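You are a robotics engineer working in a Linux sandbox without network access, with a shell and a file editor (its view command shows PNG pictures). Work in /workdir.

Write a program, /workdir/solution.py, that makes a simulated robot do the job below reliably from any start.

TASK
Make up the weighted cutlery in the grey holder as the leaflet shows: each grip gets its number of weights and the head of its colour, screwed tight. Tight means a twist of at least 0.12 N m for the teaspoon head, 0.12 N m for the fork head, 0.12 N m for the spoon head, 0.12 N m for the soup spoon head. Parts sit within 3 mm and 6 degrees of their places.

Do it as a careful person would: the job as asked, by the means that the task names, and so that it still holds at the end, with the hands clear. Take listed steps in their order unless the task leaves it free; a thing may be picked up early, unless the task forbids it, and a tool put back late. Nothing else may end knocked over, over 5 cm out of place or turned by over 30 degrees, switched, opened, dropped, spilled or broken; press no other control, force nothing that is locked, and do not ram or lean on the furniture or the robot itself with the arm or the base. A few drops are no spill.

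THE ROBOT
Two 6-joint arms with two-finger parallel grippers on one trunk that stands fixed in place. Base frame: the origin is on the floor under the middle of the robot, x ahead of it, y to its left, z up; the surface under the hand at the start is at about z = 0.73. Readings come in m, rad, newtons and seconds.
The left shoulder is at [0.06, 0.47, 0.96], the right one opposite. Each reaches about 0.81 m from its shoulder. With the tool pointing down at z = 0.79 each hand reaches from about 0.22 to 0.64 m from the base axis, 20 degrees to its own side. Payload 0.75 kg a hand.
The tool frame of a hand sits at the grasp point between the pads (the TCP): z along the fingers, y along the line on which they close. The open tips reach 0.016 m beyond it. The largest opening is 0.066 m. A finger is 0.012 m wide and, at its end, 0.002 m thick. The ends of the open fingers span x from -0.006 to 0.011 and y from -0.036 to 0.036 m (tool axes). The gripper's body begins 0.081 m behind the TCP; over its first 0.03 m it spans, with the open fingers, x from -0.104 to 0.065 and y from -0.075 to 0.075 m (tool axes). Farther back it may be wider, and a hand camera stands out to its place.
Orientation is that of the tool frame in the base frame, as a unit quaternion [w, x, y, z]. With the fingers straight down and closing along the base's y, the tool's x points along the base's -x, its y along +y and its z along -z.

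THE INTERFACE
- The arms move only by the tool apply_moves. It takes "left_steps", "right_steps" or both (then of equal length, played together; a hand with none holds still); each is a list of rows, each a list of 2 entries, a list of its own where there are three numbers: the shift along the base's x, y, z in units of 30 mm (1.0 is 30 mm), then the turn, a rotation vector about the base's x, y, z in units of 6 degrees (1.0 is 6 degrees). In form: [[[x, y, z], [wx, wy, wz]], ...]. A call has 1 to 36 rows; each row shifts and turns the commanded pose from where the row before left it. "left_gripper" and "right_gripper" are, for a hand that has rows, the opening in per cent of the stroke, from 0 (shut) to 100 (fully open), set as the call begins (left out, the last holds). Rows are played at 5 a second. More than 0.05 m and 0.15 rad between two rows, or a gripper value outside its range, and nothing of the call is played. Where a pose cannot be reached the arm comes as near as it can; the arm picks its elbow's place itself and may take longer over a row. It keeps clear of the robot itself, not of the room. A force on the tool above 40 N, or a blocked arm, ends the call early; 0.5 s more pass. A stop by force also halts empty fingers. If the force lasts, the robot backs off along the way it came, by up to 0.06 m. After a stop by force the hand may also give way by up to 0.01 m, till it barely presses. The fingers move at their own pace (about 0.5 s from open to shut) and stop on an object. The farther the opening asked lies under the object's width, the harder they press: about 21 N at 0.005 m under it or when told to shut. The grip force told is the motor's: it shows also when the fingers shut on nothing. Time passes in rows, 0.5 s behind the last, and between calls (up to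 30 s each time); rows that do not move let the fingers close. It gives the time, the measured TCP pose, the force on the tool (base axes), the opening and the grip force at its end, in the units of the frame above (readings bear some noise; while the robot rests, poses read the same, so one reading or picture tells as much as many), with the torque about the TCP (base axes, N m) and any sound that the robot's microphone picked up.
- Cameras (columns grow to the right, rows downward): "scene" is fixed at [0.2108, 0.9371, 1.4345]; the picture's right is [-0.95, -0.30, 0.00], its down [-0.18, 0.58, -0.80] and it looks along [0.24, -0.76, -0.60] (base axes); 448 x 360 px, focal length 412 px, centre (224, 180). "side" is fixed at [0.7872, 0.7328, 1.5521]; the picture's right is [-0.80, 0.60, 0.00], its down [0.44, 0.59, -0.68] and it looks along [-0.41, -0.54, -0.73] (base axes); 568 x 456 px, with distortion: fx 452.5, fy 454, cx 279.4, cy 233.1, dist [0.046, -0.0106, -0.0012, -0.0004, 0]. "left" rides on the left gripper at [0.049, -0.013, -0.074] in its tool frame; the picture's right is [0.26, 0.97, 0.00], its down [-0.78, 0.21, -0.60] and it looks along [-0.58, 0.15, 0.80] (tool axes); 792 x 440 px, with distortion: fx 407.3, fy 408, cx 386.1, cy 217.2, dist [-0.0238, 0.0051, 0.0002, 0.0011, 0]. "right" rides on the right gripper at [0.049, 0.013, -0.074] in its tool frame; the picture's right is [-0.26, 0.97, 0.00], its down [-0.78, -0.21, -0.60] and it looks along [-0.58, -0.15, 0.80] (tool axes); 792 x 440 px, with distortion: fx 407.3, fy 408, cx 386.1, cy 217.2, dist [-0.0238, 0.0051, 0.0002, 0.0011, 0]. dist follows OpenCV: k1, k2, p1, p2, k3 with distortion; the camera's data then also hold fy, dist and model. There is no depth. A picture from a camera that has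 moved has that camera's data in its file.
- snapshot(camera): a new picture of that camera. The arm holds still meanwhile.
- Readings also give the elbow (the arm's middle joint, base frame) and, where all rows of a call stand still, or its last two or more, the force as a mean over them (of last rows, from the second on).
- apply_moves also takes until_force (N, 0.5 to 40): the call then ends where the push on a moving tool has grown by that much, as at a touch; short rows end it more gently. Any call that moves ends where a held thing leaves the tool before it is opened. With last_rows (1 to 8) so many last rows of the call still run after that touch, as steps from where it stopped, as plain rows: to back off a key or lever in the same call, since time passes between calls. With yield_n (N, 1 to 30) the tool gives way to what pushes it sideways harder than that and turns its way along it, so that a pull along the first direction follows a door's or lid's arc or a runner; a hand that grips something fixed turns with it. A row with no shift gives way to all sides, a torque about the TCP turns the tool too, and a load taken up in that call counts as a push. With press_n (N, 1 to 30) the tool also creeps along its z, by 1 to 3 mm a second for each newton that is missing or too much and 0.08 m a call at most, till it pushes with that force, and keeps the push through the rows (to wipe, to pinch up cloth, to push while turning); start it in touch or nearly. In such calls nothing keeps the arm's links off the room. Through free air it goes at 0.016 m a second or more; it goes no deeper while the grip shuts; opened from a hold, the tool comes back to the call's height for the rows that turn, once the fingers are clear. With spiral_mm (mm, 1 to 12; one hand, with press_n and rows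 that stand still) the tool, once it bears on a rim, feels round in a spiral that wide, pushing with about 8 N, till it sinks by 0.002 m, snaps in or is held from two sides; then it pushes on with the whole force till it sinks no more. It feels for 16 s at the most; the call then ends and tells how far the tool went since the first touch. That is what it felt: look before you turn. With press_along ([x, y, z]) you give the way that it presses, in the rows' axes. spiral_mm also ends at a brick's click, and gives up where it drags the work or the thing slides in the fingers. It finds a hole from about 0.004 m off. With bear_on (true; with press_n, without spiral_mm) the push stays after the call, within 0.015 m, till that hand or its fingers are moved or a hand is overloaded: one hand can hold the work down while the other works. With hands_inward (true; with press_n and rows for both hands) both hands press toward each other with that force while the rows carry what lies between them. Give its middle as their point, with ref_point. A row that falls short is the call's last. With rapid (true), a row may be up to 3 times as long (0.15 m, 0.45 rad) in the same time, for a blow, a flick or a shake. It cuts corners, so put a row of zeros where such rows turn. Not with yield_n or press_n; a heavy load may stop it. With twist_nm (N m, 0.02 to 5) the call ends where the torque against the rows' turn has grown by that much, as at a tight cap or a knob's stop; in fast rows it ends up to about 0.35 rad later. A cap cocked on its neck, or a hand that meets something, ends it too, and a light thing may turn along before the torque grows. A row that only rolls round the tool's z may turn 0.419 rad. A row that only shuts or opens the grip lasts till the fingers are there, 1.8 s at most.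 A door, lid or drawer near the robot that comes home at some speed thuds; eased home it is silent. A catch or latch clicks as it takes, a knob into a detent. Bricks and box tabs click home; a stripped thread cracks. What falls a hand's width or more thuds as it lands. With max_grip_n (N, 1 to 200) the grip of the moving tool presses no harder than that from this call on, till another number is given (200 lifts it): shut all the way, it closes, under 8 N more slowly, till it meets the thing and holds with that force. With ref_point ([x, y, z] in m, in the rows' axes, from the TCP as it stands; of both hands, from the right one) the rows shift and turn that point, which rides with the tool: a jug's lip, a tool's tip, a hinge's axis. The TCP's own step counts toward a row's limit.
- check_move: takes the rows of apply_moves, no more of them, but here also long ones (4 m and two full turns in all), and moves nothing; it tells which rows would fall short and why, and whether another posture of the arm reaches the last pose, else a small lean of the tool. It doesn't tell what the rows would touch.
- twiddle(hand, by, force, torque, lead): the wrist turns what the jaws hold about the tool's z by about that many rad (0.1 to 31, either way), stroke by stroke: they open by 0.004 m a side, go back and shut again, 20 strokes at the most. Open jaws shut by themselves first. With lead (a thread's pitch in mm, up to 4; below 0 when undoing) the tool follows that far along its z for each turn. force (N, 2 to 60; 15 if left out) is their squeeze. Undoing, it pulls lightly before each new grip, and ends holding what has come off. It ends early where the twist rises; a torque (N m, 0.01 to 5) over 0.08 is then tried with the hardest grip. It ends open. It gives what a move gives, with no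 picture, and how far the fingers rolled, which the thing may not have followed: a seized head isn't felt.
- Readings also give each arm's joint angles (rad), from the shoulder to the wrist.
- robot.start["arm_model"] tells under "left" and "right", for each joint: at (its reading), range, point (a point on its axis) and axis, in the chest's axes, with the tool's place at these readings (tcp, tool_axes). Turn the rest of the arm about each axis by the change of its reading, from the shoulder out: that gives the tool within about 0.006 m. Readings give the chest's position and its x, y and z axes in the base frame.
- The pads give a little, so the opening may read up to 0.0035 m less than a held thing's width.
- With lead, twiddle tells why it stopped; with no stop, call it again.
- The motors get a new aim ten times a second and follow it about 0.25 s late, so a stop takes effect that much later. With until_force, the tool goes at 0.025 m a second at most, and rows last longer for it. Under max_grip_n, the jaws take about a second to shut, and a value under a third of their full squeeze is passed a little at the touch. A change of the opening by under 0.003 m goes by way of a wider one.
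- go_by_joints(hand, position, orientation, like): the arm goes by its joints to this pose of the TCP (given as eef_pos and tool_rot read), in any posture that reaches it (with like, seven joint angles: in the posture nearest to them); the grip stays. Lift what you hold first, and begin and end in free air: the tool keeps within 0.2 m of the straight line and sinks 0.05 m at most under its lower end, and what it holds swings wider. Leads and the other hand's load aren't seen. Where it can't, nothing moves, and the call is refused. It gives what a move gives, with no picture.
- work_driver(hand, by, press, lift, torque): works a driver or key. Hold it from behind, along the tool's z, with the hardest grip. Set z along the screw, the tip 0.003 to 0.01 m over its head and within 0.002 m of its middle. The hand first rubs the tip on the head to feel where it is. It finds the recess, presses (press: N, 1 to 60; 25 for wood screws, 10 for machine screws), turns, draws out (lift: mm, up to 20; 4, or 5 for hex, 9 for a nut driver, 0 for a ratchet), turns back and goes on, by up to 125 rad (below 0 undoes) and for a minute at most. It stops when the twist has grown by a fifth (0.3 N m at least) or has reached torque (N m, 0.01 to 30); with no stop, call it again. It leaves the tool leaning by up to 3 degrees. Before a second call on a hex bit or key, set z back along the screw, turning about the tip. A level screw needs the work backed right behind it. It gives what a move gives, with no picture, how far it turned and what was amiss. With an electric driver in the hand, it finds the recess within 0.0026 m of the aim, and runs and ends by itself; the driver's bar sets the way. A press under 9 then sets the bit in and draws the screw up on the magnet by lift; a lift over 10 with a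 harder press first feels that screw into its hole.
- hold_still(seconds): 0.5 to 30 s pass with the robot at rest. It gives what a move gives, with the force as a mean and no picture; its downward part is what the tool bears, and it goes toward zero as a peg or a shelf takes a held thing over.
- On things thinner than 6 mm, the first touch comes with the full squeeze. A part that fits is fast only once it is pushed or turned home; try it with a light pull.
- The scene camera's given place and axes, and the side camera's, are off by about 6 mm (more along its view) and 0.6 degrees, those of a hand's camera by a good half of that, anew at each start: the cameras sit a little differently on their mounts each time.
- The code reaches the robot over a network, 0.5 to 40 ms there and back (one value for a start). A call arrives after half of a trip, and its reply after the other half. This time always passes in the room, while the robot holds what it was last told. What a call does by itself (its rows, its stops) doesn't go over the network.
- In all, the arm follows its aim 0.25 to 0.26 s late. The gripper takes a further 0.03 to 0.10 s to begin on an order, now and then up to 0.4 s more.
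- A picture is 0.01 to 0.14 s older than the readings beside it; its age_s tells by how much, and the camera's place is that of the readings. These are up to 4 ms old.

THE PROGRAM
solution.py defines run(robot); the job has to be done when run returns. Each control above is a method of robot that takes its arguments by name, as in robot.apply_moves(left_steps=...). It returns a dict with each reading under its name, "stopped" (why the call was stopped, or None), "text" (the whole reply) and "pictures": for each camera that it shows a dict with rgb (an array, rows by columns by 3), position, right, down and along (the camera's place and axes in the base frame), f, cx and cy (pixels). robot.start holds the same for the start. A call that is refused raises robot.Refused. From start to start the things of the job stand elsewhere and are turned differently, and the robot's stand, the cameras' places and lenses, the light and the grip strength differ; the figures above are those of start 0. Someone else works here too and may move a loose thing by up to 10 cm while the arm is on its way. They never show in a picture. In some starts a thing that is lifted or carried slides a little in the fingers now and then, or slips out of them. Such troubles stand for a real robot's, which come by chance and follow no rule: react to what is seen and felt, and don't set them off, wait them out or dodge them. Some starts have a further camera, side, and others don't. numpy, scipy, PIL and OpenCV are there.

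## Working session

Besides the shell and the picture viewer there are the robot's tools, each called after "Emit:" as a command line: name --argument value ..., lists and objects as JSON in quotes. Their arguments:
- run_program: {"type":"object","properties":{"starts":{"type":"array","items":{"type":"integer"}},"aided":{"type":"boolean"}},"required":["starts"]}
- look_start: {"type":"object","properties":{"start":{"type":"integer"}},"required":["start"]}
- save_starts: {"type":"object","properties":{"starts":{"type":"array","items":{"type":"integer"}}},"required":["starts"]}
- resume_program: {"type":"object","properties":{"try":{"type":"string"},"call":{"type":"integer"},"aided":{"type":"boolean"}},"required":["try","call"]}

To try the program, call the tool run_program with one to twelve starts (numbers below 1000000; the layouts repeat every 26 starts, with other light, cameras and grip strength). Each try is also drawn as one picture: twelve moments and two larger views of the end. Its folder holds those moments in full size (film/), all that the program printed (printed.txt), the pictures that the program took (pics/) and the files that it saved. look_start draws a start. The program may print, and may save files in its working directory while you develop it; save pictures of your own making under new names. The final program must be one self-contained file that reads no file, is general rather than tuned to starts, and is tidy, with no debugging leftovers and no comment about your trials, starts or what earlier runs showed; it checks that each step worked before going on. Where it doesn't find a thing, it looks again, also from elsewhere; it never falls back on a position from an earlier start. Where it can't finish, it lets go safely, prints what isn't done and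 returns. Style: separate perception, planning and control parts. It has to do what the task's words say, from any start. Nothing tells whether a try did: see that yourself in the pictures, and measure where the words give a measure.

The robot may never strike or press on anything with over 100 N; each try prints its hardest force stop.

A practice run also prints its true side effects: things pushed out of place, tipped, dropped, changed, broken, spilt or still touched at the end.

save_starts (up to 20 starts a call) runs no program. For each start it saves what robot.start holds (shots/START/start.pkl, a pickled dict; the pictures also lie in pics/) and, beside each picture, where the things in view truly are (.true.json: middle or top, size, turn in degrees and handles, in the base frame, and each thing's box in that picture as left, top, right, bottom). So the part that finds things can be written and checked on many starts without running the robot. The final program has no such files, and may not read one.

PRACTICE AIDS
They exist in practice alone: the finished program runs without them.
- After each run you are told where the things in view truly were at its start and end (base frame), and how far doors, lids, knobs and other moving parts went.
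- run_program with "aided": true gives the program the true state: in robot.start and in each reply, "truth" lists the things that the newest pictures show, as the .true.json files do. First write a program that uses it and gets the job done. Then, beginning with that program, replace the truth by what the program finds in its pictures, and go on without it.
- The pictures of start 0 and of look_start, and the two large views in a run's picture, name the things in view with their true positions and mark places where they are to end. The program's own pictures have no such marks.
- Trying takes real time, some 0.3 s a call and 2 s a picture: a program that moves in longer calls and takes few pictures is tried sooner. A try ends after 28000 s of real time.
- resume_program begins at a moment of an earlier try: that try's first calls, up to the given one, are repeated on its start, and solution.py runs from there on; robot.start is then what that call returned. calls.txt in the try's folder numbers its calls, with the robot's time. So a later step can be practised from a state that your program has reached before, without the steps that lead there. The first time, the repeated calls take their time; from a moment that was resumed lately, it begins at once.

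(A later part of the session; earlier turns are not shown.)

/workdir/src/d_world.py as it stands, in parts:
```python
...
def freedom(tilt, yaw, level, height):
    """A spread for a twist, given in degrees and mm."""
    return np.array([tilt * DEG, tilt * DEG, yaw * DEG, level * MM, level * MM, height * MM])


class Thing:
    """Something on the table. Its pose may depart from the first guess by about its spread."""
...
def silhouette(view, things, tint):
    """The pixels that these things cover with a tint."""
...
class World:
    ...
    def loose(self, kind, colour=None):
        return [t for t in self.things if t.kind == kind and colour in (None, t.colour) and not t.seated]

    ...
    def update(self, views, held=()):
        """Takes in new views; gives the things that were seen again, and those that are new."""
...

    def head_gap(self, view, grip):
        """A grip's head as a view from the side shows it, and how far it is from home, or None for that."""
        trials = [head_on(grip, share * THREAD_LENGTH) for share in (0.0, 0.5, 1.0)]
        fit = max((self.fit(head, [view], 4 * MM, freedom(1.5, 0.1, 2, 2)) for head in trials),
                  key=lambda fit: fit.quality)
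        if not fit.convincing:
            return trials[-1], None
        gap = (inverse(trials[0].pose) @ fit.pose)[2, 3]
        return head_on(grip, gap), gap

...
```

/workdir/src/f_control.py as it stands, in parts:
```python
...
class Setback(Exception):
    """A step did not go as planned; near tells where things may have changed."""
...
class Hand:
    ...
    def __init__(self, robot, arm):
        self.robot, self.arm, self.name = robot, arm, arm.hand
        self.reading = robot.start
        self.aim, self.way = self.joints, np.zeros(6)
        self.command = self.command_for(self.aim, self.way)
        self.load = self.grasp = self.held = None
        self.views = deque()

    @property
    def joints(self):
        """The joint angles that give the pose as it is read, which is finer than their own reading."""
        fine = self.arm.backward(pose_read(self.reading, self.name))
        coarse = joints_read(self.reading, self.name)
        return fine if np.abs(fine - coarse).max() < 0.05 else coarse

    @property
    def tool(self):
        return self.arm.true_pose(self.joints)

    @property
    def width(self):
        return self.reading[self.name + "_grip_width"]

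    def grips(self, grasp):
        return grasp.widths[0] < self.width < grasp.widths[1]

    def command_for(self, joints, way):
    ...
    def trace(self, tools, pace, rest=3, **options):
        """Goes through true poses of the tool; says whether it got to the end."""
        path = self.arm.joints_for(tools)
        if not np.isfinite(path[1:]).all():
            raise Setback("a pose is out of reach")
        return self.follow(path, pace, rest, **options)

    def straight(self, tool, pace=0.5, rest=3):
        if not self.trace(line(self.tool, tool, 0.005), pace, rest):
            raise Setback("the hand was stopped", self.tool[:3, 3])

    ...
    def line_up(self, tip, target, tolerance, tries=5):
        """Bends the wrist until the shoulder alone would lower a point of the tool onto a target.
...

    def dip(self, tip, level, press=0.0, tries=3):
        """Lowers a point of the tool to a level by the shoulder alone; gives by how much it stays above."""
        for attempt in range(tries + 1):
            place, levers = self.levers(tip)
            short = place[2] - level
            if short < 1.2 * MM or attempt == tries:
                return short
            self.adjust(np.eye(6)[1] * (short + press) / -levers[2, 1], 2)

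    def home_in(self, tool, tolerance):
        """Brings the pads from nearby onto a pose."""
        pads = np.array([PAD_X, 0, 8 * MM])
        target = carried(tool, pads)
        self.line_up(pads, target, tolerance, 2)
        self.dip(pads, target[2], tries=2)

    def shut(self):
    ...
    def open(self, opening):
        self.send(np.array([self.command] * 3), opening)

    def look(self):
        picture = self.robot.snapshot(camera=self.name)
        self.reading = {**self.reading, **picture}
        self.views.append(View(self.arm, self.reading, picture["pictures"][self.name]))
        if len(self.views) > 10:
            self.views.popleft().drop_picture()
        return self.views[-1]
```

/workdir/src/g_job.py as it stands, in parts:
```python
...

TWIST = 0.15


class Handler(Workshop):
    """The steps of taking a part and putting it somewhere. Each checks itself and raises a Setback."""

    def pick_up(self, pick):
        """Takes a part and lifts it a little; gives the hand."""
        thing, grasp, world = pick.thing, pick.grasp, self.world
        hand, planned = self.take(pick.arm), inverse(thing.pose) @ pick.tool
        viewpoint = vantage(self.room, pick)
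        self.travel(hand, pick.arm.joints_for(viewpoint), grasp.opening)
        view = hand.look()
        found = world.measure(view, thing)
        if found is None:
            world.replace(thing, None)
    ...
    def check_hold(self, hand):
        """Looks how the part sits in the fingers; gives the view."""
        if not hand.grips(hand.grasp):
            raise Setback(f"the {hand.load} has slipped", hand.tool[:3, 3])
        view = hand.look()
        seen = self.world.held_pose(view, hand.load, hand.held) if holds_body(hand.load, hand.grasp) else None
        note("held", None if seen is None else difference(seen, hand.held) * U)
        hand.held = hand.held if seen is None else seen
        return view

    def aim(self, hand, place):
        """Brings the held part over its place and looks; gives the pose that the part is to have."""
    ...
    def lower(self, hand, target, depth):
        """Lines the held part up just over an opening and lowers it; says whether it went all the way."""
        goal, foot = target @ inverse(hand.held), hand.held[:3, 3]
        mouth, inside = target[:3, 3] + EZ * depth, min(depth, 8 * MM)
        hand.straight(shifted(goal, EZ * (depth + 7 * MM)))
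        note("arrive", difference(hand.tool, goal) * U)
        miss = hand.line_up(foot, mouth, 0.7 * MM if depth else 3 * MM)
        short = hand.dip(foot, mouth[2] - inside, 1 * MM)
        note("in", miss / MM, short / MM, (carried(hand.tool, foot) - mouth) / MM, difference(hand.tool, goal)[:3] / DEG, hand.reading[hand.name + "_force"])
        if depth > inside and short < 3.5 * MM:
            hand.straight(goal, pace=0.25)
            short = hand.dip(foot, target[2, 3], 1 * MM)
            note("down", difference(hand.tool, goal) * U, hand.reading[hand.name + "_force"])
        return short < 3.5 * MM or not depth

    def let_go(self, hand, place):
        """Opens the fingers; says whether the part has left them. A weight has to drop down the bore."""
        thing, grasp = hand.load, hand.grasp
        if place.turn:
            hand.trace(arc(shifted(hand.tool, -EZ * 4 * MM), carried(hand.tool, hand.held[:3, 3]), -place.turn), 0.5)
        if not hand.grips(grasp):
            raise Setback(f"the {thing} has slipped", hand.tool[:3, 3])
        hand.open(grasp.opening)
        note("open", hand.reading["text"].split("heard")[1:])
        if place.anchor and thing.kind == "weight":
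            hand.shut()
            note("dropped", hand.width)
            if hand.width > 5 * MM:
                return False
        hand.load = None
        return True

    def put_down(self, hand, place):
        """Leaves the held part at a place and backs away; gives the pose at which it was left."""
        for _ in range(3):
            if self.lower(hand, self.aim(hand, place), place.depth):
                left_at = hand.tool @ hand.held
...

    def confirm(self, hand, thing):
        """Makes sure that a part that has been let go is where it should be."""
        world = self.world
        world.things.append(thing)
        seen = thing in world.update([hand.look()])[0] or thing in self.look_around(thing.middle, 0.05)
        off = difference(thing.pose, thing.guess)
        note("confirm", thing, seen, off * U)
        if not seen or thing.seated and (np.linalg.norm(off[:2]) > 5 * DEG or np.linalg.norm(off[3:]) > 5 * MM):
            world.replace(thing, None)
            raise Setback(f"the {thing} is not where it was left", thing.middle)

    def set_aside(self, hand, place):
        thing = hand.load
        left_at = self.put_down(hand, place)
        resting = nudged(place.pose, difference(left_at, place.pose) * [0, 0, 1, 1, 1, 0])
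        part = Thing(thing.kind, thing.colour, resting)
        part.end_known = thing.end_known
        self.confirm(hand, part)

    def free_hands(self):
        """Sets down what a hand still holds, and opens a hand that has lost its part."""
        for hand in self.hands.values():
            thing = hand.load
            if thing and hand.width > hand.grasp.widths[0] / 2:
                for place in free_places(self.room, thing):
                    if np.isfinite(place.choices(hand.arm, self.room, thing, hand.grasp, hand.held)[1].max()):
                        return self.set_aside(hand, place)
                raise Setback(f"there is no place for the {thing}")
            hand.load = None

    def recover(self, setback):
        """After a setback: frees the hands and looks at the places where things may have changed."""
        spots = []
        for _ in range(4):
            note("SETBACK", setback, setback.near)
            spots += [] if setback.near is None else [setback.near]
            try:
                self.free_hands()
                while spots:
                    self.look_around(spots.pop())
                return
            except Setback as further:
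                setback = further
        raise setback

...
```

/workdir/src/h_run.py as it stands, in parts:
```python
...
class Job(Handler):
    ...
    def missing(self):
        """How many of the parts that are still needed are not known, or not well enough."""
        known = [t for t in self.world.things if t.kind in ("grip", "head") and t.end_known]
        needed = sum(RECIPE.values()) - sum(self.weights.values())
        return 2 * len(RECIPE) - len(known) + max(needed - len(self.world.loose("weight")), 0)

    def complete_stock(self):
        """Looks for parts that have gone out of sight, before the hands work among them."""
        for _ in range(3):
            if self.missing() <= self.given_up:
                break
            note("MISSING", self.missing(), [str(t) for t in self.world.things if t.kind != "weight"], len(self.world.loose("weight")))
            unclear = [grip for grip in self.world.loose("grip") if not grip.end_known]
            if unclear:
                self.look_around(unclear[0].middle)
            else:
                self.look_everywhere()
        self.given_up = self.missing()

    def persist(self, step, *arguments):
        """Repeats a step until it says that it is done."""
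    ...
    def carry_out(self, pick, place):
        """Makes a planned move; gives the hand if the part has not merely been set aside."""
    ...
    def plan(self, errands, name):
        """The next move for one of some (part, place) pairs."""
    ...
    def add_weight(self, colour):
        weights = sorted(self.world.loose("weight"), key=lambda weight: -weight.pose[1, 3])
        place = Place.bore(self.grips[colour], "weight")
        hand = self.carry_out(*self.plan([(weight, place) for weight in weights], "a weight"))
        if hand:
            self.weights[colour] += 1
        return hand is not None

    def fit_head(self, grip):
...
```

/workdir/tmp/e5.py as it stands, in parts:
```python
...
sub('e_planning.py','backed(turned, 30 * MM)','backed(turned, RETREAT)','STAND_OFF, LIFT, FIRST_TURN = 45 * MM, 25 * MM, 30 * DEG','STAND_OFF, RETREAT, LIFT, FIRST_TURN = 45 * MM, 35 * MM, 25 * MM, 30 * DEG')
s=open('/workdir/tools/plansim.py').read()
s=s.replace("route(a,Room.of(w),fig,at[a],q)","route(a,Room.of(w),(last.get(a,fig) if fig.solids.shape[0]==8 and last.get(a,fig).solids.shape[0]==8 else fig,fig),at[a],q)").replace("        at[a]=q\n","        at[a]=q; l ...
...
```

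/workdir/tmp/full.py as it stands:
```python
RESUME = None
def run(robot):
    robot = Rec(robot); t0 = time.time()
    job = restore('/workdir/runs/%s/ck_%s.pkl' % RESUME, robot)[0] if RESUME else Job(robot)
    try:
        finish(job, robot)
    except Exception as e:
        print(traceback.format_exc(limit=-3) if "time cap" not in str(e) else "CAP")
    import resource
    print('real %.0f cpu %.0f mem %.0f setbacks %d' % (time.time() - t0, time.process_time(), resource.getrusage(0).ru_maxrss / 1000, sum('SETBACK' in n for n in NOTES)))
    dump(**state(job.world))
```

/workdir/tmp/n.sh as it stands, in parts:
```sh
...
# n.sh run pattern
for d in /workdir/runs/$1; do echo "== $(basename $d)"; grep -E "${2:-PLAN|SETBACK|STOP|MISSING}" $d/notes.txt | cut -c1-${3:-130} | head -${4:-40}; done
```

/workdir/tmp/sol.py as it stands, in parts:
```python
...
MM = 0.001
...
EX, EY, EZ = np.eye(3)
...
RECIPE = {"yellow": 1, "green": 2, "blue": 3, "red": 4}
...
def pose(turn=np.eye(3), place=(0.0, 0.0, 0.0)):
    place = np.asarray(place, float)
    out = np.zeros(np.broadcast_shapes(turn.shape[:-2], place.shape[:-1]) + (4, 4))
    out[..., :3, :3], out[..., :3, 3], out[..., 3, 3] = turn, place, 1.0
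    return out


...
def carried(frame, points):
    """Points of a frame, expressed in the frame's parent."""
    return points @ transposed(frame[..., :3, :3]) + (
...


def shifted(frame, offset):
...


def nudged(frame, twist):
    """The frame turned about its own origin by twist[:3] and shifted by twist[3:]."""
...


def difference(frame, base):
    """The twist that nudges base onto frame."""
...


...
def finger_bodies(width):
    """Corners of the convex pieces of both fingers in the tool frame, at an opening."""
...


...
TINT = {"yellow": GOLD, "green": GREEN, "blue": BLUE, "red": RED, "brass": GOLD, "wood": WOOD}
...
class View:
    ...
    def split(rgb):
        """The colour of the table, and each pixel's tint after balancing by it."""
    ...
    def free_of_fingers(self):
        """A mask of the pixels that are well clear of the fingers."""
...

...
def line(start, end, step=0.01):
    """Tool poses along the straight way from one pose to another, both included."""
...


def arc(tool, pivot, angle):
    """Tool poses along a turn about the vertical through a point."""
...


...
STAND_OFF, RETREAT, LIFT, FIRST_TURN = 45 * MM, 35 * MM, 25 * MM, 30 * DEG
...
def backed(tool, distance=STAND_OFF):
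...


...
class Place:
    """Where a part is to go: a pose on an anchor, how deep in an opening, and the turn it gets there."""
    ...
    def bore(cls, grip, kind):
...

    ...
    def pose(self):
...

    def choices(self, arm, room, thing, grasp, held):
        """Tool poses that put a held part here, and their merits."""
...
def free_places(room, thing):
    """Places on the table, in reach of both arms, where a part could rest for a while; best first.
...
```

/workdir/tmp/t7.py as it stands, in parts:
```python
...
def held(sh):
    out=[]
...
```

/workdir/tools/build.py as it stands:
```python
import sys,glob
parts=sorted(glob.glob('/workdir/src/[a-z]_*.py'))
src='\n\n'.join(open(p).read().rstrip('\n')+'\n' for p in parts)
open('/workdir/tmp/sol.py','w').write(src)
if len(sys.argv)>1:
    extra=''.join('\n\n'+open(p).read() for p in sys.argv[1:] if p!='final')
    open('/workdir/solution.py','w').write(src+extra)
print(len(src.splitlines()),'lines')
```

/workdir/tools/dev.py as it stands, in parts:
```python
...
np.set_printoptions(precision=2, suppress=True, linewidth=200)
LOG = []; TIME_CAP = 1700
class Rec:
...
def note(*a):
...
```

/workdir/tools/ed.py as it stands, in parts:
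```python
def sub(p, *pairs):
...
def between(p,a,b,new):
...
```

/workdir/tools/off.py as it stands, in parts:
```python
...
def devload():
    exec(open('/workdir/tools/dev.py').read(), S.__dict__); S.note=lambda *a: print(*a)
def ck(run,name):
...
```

Emit:
resume_program --try "021_start12" --call 400 --aided true

```text
start 12: the program ran to its end; ended at 702 s after 14 calls; force stops 0; side effects: none; picture: runs/022_start12/film.png
truly, at the start (base frame, m): cutlery grip middle [0.48, 0.31, 0.784], turned -62.0 degrees; grip weight middle [0.573, 0.147, 0.74], turned 90.0 degrees; cutlery grip middle [0.332, 0.323, 0.784], turned -168.0 degrees; grip weight middle [0.577, 0.062, 0.74], turned 2.0 degrees; grip weight middle [0.479, -0.304, 0.74], turned -70.0 degrees; cutlery grip middle [0.407, 0.344, 0.784], turned 110.0 degrees; grip weight middle [0.532, 0.228, 0.74], turned 63.0 degrees; grip weight middle [0.373, 0.013, 0.74], turned 79.0 degrees; grip weight middle [0.601, 0.247, 0.74], turned -53.0 degrees; cutlery grip middle [0.309, 0.269, 0.784], turned -89.0 degrees; grip weight middle [0.374, -0.024, 0.74], turned -91.0 degrees; grip weight middle [0.324, 0.151, 0.74], turned 26.0 degrees; grip weight middle [0.309, -0.024, 0.74], turned 79.0 degrees; grip weight middle [0.444, 0.428, 0.74], turned 100.0 degrees; teaspoon head middle [0.365, -0.313, 0.781], turned 42.0 degrees; fork head middle [0.535, -0.098, 0.799], turned -86.0 degrees
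truly, at the end (base frame, m): cutlery grip middle [0.47, 0.174, 0.792], turned -89.0 degrees; grip weight middle [0.47, 0.042, 0.774], turned 103.0 degrees; cutlery grip middle [0.47, 0.108, 0.792], turned -90.0 degrees; grip weight middle [0.469, 0.042, 0.794], turned -60.0 degrees; grip weight middle [0.469, -0.024, 0.814], turned -34.0 degrees; cutlery grip middle [0.47, 0.042, 0.792], turned 0.0 degrees; grip weight middle [0.469, 0.109, 0.774], turned -28.0 degrees; grip weight middle [0.47, -0.024, 0.754], turned 121.0 degrees; grip weight middle [0.47, 0.109, 0.754], turned -64.0 degrees; cutlery grip middle [0.47, -0.024, 0.792], turned 90.0 degrees; grip weight middle [0.47, -0.024, 0.794], turned -90.0 degrees; grip weight middle [0.471, 0.041, 0.754], turned 11.0 degrees; grip weight middle [0.469, -0.024, 0.774], turned 61.0 degrees; grip weight middle [0.47, 0.175, 0.754], turned 73.0 degrees; teaspoon head middle [0.365, -0.313, 0.781], turned 42.0 degrees; fork head middle [0.535, -0.098, 0.799], turned -86.0 degrees
yellow 1.8477446322728657 left
[352.3  111.67] [ -3.33   0.46 122.44]
green 1.7623516431110604 left
[329.64 100.74] [ -1.15   2.52 119.23]
blue 1.7048298670724336 left
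[351.34 101.3 ] [ -1.78   0.88 120.65]
red 1.6761837857115482 right
[433.77 103.98] [ -1.17  -0.83 122.9 ]
```

```bash
cd /workdir && python3 -c "
import cv2,numpy as np
im=np.hstack([cv2.imread(f'runs/022_start12/bore_{c}.png') for c in ('yellow','green','blue','red')]); cv2.imwrite('tmp/v.png',cv2.resize(im,None,fx=0.8,fy=0.8))"
```

```text
(no output)
```

View /workdir/tmp/v.png

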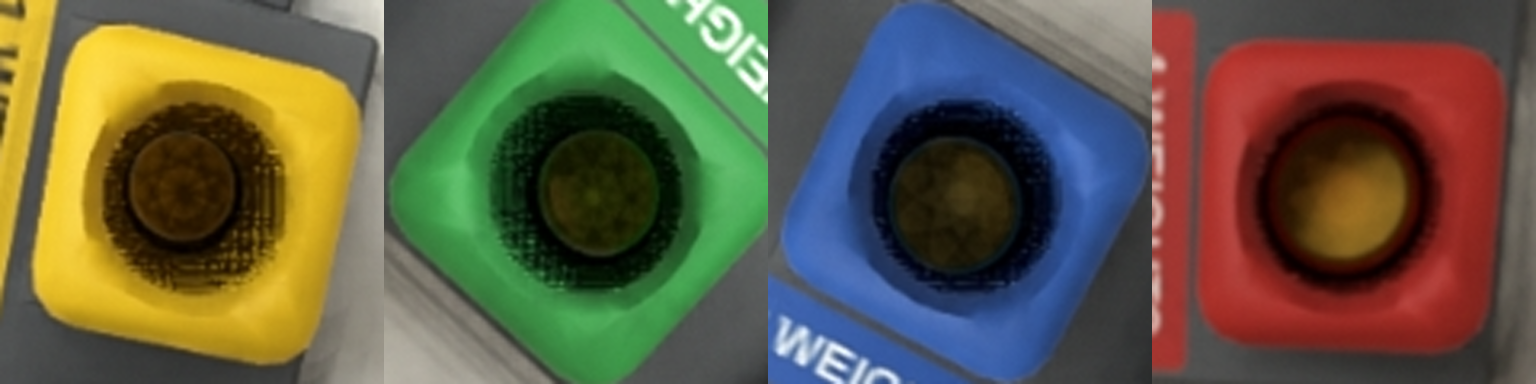

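```bash
cd /workdir && grep -H "STOP\|SETBACK" runs/01[2-9]_*/notes.txt runs/02[01]_*/notes.txt | sed 's/runs\///; s/\/notes.txt//; s/; the commanded.*//' | cut -c1-150 | uniq | head -90
```

```text
012_start0:[43] SETBACK things have shifted by the green head None
012_start12:[126] STOP out of reach
012_start12:[126] SETBACK the arm was stopped on its way [ 0.47 -0.02  0.95]
012_start12:[174] SETBACK things have shifted by the brass weight None
012_start12:[176] SETBACK things have shifted by the brass weight None
012_start12:[178] SETBACK things have shifted by the brass weight None
012_start12:[180] SETBACK things have shifted by the brass weight None
012_start12:[182] SETBACK things have shifted by the brass weight None
012_start12:[184] SETBACK things have shifted by the brass weight None
012_start12:[186] SETBACK things have shifted by the brass weight None
012_start12:[188] SETBACK things have shifted by the brass weight None
012_start22:[68] SETBACK things have shifted by the brass weight None
012_start22:[221] SETBACK things have shifted by the brass weight None
015_start1:[163] SETBACK things have shifted by the brass weight None
015_start1:[188] SETBACK things have shifted by the brass weight None
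015_start1:[227] SETBACK the brass weight does not go in None
015_start1:[242] SETBACK things have shifted by the brass weight None
015_start1:[275] SETBACK the brass weight does not go in None
015_start1:[290] SETBACK things have shifted by the brass weight None
015_start1:[292] SETBACK things have shifted by the brass weight None
015_start1:[294] SETBACK things have shifted by the brass weight None
015_start1:[296] SETBACK things have shifted by the brass weight None
015_start11:[214] SETBACK things have shifted by the brass weight None
015_start11:[216] SETBACK things have shifted by the brass weight None
015_start11:[218] SETBACK things have shifted by the brass weight None
015_start11:[220] SETBACK things have shifted by the brass weight None
015_start11:[222] SETBACK things have shifted by the brass weight None
015_start11:[224] SETBACK things have shifted by the brass weight None
015_start11:[226] SETBACK things have shifted by the brass weight None
015_start11:[228] SETBACK things have shifted by the brass weight None
015_start13:[57] SETBACK the brass weight is not where it was [0.56 0.09 0.74]
015_start13:[535] STOP stopped in row 6 (left hand): the torque grew by the amount asked
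015_start13:[556] STOP stopped in row 3 (left hand): the torque grew by the amount asked
015_start13:[562] STOP stopped in row 3 (left hand): the torque grew by the amount asked
015_start13:[578] STOP stopped in row 7 (left hand): the torque grew by the amount asked
015_start13:[585] STOP stopped in row 3 (left hand): the torque grew by the amount asked
015_start13:[611] STOP stopped in row 3 (left hand): the torque grew by the amount asked
015_start13:[625] STOP stopped in row 3 (left hand): the torque grew by the amount asked
015_start13:[631] STOP stopped in row 3 (left hand): the torque grew by the amount asked
015_start13:[647] STOP stopped in row 4 (left hand): the torque grew by the amount asked
015_start13:[653] STOP stopped in row 3 (left hand): the torque grew by the amount asked
015_start13:[656] SETBACK the blue head does not come up tight None
015_start13:[669] STOP stopped in row 3 (left hand): the torque grew by the amount asked
015_start13:[675] STOP stopped in row 5 (left hand): the torque grew by the amount asked
015_start13:[685] STOP stopped in row 3 (left hand): the torque grew by the amount asked
015_start13:[698] STOP stopped in row 3 (left hand): the torque grew by the amount asked
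015_start13:[703] STOP stopped in row 3 (left hand): the torque grew by the amount asked
015_start13:[712] STOP stopped in row 13 (left hand): the torque grew by the amount asked
015_start13:[737] STOP stopped in row 4 (left hand): the torque grew by the amount asked
015_start13:[750] STOP stopped in row 3 (left hand): the torque grew by the amount asked
015_start13:[757] STOP stopped in row 7 (left hand): the torque grew by the amount asked
015_start13:[786] STOP stopped in row 3 (left hand): the torque grew by the amount asked
015_start13:[804] STOP stopped in row 3 (left hand): the torque grew by the amount asked
015_start13:[811] STOP stopped in row 3 (left hand): the torque grew by the amount asked
015_start13:[814] SETBACK the blue head does not come up tight None
015_start13:[822] STOP stopped in row 4 (left hand): the torque grew by the amount asked
015_start13:[829] STOP stopped in row 3 (left hand): the torque grew by the amount asked
015_start13:[838] STOP stopped in row 3 (left hand): the torque grew by the amount asked
015_start13:[845] STOP stopped in row 3 (left hand): the torque grew by the amount asked
015_start13:[860] STOP stopped in row 3 (left hand): the torque grew by the amount asked
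015_start13:[865] STOP stopped in row 5 (left hand): the torque grew by the amount asked
015_start13:[876] STOP stopped in row 13 (left hand): the torque grew by the amount asked
015_start13:[890] STOP stopped in row 4 (left hand): the torque grew by the amount asked
015_start13:[896] STOP stopped in row 4 (left hand): the torque grew by the amount asked
015_start13:[899] SETBACK the blue head does not come up tight None
015_start13:[921] STOP stopped in row 9 (left hand): the torque grew by the amount asked
015_start13:[941] STOP stopped in row 4 (left hand): the torque grew by the amount asked
015_start13:[948] STOP stopped in row 3 (left hand): the torque grew by the amount asked
015_start13:[959] STOP stopped in row 3 (left hand): the torque grew by the amount asked
015_start13:[972] STOP stopped in row 3 (left hand): the torque grew by the amount asked
015_start13:[978] STOP stopped in row 3 (left hand): the torque grew by the amount asked
015_start13:[995] STOP stopped in row 3 (left hand): the torque grew by the amount asked
015_start13:[1007] STOP stopped in row 3 (left hand): the torque grew by the amount asked
015_start13:[1014] STOP stopped in row 3 (left hand): the torque grew by the amount asked
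015_start13:[1032] STOP stopped in row 3 (left hand): the torque grew by the amount asked
015_start13:[1039] STOP stopped in row 3 (left hand): the torque grew by the amount asked
015_start13:[1042] SETBACK the blue head does not come up tight None
015_start13:[1050] STOP stopped in row 3 (left hand): the torque grew by the amount asked
015_start13:[1056] STOP stopped in row 5 (left hand): the torque grew by the amount asked
015_start13:[1066] STOP stopped in row 13 (left hand): the torque grew by the amount asked
015_start13:[1071] STOP stopped in row 4 (left hand): the torque grew by the amount asked
015_start13:[1082] STOP stopped in row 4 (left hand): the torque grew by the amount asked
015_start13:[1089] STOP stopped in row 3 (left hand): the torque grew by the amount asked
015_start13:[1107] STOP stopped in row 3 (left hand): the torque grew by the amount asked
015_start13:[1113] STOP stopped in row 3 (left hand): the torque grew by the amount asked
015_start13:[1116] SETBACK the blue head does not come up tight None
015_start13:[1123] STOP stopped in row 3 (left hand): the torque grew by the amount asked
015_start13:[1130] STOP stopped in row 3 (left hand): the torque grew by the amount asked
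015_start13:[1140] STOP stopped in row 3 (left hand): the torque grew by the amount asked
015_start13:[1147] STOP stopped in row 6 (left hand): the torque grew by the amount asked
```

```bash
cd /workdir && grep -H "left the tool\|slipped" runs/*/notes.txt | sed 's/runs\///; s/\/notes.txt//; s/; the commanded.*//' | cut -c1-150 | uniq | head -30; echo; grep -h "SETBACK\|STOP" runs/021_start{12,4}/notes.txt | grep -v "torque grew" | cut -c1-150; sed -n '/^\[38[0-9]\]/p;/^\[54[0-9]\]/p' runs/021_start2/notes.txt | cut -c1-170
```

```text
019_start2:[93] STOP stopped in row 19 (left hand): the held thing left the tool
021_start11:[243] SETBACK the brass weight has slipped [0.47 0.01 0.88]
021_start11:[246] SETBACK the brass weight has slipped [ 0.26 -0.13  0.84]
021_start11:[247] SETBACK the brass weight has slipped [ 0.26 -0.13  0.82]
021_start11:[248] SETBACK the brass weight has slipped [ 0.27 -0.1   0.77]
021_start2:[270] STOP stopped in row 6 (left hand): the held thing left the tool
021_start2:[387] STOP stopped in row 4 (left hand): the held thing left the tool
021_start2:[547] SETBACK the brass weight has slipped [ 0.52 -0.01  0.86]
021_start2:[548] STOP stopped in row 2 (right hand): the held thing left the tool
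021_start23:[231] SETBACK the brass weight has slipped [0.52 0.12 0.88]
021_start23:[234] SETBACK the brass weight has slipped [0.27 0.1  0.76]
021_start23:[235] SETBACK the brass weight has slipped [0.27 0.1  0.76]
021_start23:[236] SETBACK the brass weight has slipped [0.27 0.1  0.76]
021_start3:[224] SETBACK the brass weight has slipped [0.47 0.11 0.88]
021_start3:[226] STOP stopped in row 6 (left hand): the held thing left the tool
021_start3:[348] SETBACK the brass weight has slipped [0.46 0.04 0.88]
021_start3:[351] SETBACK the brass weight has slipped [0.28 0.05 0.79]
021_start3:[352] SETBACK the brass weight has slipped [0.28 0.05 0.79]
021_start3:[353] SETBACK the brass weight has slipped [0.28 0.05 0.79]
021_start5:[246] SETBACK the brass weight has slipped [0.52 0.13 0.88]
021_start5:[249] SETBACK the brass weight has slipped [ 0.27 -0.06  0.77]
021_start5:[250] SETBACK the brass weight has slipped [ 0.27 -0.06  0.77]
021_start5:[251] SETBACK the brass weight has slipped [ 0.27 -0.06  0.77]

[244] SETBACK the brass weight is not where it was [0.33 0.15 0.74]
[62] SETBACK the red head is not where it was left [0.33 0.02 0.75]
[199] SETBACK the brass weight is not where it was [0.63 0.48 0.74]
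[411] SETBACK things have shifted by the green head None
[380] arrive [ 0.16  0.29 -0.01 -0.77  0.72  9.04]
[384] in 0.6266 -0.8632 [-0.02  1.12 -6.86] [ 0.45  0.24 -0.29] [2.3, -1.7, 4.1]
[385] open []
[386] dropped 0.0281
[387] STOP stopped in row 4 (left hand): the held thing left the tool; the commanded pose is now the measured one
[388] SETBACK the hand was stopped [0.53 0.06 0.88]
[540] arrive [-0.08 -0.4   0.34  0.01 -1.7   8.65]
[543] in 0.6318 0.5995 [ 0.58  0.03 -5.4 ] [ 0.39  0.04 -0.42] [-2.7, -1.9, 3.8]
[544] open []
[545] dropped 0.0327
[547] SETBACK the brass weight has slipped [ 0.52 -0.01  0.86]
[548] STOP stopped in row 2 (right hand): the held thing left the tool; the commanded pose is now the measured one
[549] SETBACK the arm was stopped on its way [ 0.52 -0.01  0.89]
```

```bash
cd /workdir && cat > tmp/e30.py <<'E'
import sys; sys.path.insert(0,'/workdir/tools')
from ed import *
sub('src/f_control.py','''    def grips(self, grasp):
        return grasp.widths[0] < self.width < grasp.widths[1]
''','''    @property
    def laden(self):
        """Whether the part that was taken is still between the fingers."""
        return self.load is not None and self.width > self.grasp.widths[0] / 2

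    def grips(self, grasp):
        return grasp.widths[0] < self.width < grasp.widths[1]
''','''    def dip(self, tip, level, press=0.0, tries=3):
        """Lowers a point of the tool to a level by the shoulder alone; gives by how much it stays above."""
        for attempt in range(tries + 1):
            place, levers = self.levers(tip)
            short = place[2] - level
            if short < 1.2 * MM or attempt == tries:
''','''    def dip(self, tip, level, press=0.0, overshoot=np.inf, tries=3):
        """Lowers a point of the tool to a level by the shoulder alone; gives by how much it stays above."""
        for attempt in range(tries + 1):
            place, levers = self.levers(tip)
            short = place[2] - level
            if -overshoot < short < 1.2 * MM or attempt == tries:
''','''        self.line_up(pads, target, tolerance, 2)
        self.dip(pads, target[2], tries=2)
''','''        for allowed in (tolerance, 2 * tolerance):
            self.line_up(pads, target, allowed, 2)
            self.dip(pads, target[2], overshoot=2 * MM, tries=2)
''')
sub('src/d_world.py','''    def head_gap(self, view, grip):''','''    def shows(self, view, thing):
        """Whether the pixels that this thing alone would give its tint do have that tint."""
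        tint = TINT[thing.colour]
        others = cv2.dilate(silhouette(view, self.things, tint), np.ones((9, 9)))
        tints = view.tints[(silhouette(view, [thing], tint) > others) & (view.free_of_fingers() > 0)]
        note("shows", len(tints), np.mean(tints == tint) if len(tints) else 0.0)
        return len(tints) > 60 and np.mean(tints == tint) > 0.5

    def head_gap(self, view, grip):''')
sub('src/g_job.py','''        if not hand.grips(hand.grasp):
            raise Setback(f"the {hand.load} has slipped", hand.tool[:3, 3])
''','''        if not hand.laden:
            raise Setback(f"the {hand.load} has slipped", hand.tool[:3, 3])
''','''        mouth, inside = target[:3, 3] + EZ * depth, min(depth, 8 * MM)
''','''        protruding = carried(goal, np.concatenate(finger_bodies(hand.width)))[:, 2].min() - target[2, 3]
        mouth, inside = target[:3, 3] + EZ * depth, min(depth, np.clip(protruding - 1.5 * MM, 2 * MM, FIRST_DIP))
''','''        if depth > inside and short < 3.5 * MM:''','''        if depth > FIRST_DIP and short < 3.5 * MM:''','''TWIST = 0.15
''','''TWIST, FIRST_DIP = 0.15, 8 * MM
''','''        note("in", miss / MM, short / MM,''','''        note("in", miss / MM, short / MM, inside / MM,''')
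between('src/g_job.py','    def let_go(self, hand, place):','    def confirm(self, hand, thing):','''    def let_go(self, hand, place):
        """Starts the thread if there is one, opens the fingers and backs away; gives the part's pose."""
        if place.turn:
            hand.trace(arc(shifted(hand.tool, -EZ * 4 * MM), carried(hand.tool, hand.held[:3, 3]), -place.turn), 0.5)
        if not hand.laden:
            raise Setback(f"the {hand.load} has slipped", hand.tool[:3, 3])
        left_at, hand.load = hand.tool @ hand.held, None
        hand.open(hand.grasp.opening)
        note("open", hand.reading["text"].split("heard")[1:])
        hand.trace(line(hand.tool, backed(hand.tool, RETREAT), 0.005), 0.5, 2)
        return left_at

    def put_down(self, hand, place):
        """Leaves the held part at a place; gives the pose at which it was left."""
        for _ in range(3):
            if self.lower(hand, self.aim(hand, place), place.depth):
                return self.let_go(hand, place)
            hand.straight(shifted(hand.tool, EZ * (place.depth + 8 * MM)))
        raise Setback(f"the {hand.load} does not go in")

''')
between('src/g_job.py','    def free_hands(self):','    def recover(self, setback):','''    def free_hands(self):
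        """Sets down what a hand still holds, from a little higher if need be, and notes where a part was lost."""
        for hand in self.hands.values():
            thing = hand.load
            if hand.laden:
                for height, place in itertools.product((0, 4 * MM, 10 * MM), free_places(self.room, thing)):
                    place = Place(None, shifted(place.pose, EZ * height))
                    if np.isfinite(place.choices(hand.arm, self.room, thing, hand.grasp, hand.held)[1].max()):
                        return self.set_aside(hand, place)
                raise Setback(f"there is no place for the {thing}")
            if thing:
                hand.load, self.lost = None, Thing(thing.kind, thing.colour, hand.tool @ hand.held)

''')
sub('src/g_job.py','''        resting = nudged(place.pose, difference(left_at, place.pose) * [0, 0, 1, 1, 1, 0])
''','''        resting = nudged(place.pose, difference(left_at, place.pose) * [0, 0, 1, 1, 1, 0] - np.r_[0, 0, 0, EZ * drop])
''','''    def set_aside(self, hand, place):
        thing = hand.load
        left_at = self.put_down(hand, place)
''','''    def set_aside(self, hand, place, drop=0.0):
        """Leaves the held part on the table, letting go of it that far above."""
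        thing = hand.load
        left_at = self.put_down(hand, Place(None, shifted(place.pose, EZ * drop)))
''','''[0, 0, 1, 1, 1, 0] - np.r_[0, 0, 0, EZ * drop])''','''[0, 0, 1, 1, 1, 0])''','''                for height, place in itertools.product((0, 4 * MM, 10 * MM), free_places(self.room, thing)):
                    place = Place(None, shifted(place.pose, EZ * height))
                    if np.isfinite(place.choices(hand.arm, self.room, thing, hand.grasp, hand.held)[1].max()):
                        return self.set_aside(hand, place)
''','''                for drop, place in itertools.product((0, 4 * MM, 10 * MM), free_places(self.room, thing)):
                    raised = Place(None, shifted(place.pose, EZ * drop))
                    if np.isfinite(raised.choices(hand.arm, self.room, thing, hand.grasp, hand.held)[1].max()):
                        return self.set_aside(hand, place, drop)
''','''    """The steps of taking a part and putting it somewhere. Each checks itself and raises a Setback."""
''','''    """The steps of taking a part and putting it somewhere. Each checks itself and raises a Setback."""

    lost = None
''')
sub('src/h_run.py','''        self.given_up = self.missing()

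''','''        if self.lost and self.lost.kind == "weight" and self.missing() > self.given_up:
            for colour, grip in self.grips.items():
                self.weights[colour] += int(np.linalg.norm((grip.middle - self.lost.middle)[:2]) < 25 * MM)
        self.given_up, self.lost = self.missing(), None

''','''        """Looks for parts that have gone out of sight, before the hands work among them."""
''','''        """Looks for parts that have gone out of sight, before the hands work among them.

        A weight that was lost over a grip and is nowhere to be seen has gone down its bore.
        """
''','''        weights = sorted(self.world.loose("weight"), key=lambda weight: -weight.pose[1, 3])
        place = Place.bore(self.grips[colour], "weight")
        hand = self.carry_out(*self.plan([(weight, place) for weight in weights], "a weight"))
        if hand:
            self.weights[colour] += 1
        return hand is not None
''','''        if self.weights[colour] >= RECIPE[colour]:
            return True
        weights = sorted(self.world.loose("weight"), key=lambda weight: -weight.pose[1, 3])
        place = Place.bore(self.grips[colour], "weight")
        hand = self.carry_out(*self.plan([(weight, place) for weight in weights], "a weight"))
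        if hand:
            view, stuck = hand.look(), Thing("weight", "brass", place.pose, freedom(15, 0.1, 3, 5))
            self.world.update([view], [stuck])
            if self.world.shows(view, stuck):
                self.world.things.append(stuck)
                raise Setback("the weight has not dropped down the bore")
            self.weights[colour] += 1
        return hand is not None
''')
sub('tools/dev.py','TIME_CAP = 1700','TIME_CAP = 2600')
E
python3 tmp/e30.py && python3 tools/build.py tools/dev.py tmp/full.py && python3 tools/undef.py; cat tools/ed.py
```

```text
def sub(p, *pairs):
    p='/workdir/src/'+p; s=open(p).read()
    for a,b in zip(pairs[::2],pairs[1::2]):
        assert a in s,(p,a)
        s=s.replace(a,b)
    open(p,'w').write(s)
def between(p,a,b,new):
    p='/workdir/src/'+p; s=open(p).read(); i=s.index(a); j=s.index(b,i) if b else len(s); open(p,'w').write(s[:i]+new+s[j:])Traceback (most recent call last):
  File "/workdir/tmp/e30.py", line 3, in <module>
    sub('src/f_control.py','''    def grips(self, grasp):
    ~~~^^^^^^^^^^^^^^^^^^^^^^^^^^^^^^^^^^^^^^^^^^^^^^^^^^
            return grasp.widths[0] < self.width < grasp.widths[1]
            ^^^^^^^^^^^^^^^^^^^^^^^^^^^^^^^^^^^^^^^^^^^^^^^^^^^^^
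    ...<23 lines>...
                self.dip(pads, target[2], overshoot=2 * MM, tries=2)
                ^^^^^^^^^^^^^^^^^^^^^^^^^^^^^^^^^^^^^^^^^^^^^^^^^^^^
    ''')
    ^^^^
  File "/workdir/tools/ed.py", line 2, in sub
    p='/workdir/src/'+p; s=open(p).read()
                           ~~~~^^^
FileNotFoundError: [Errno 2] No such file or directory: '/workdir/src/src/f_control.py'
```

```bash
cd /workdir && sed -i "s#'src/#'#g; s#^sub('tools/dev.py'#sub('../tools/dev.py'#" tmp/e30.py && python3 tmp/e30.py && python3 tools/build.py tools/dev.py tmp/full.py && python3 tools/undef.py
```

```text
2289 lines
unused aligning
unused os
unused copy
unused wrapped
```

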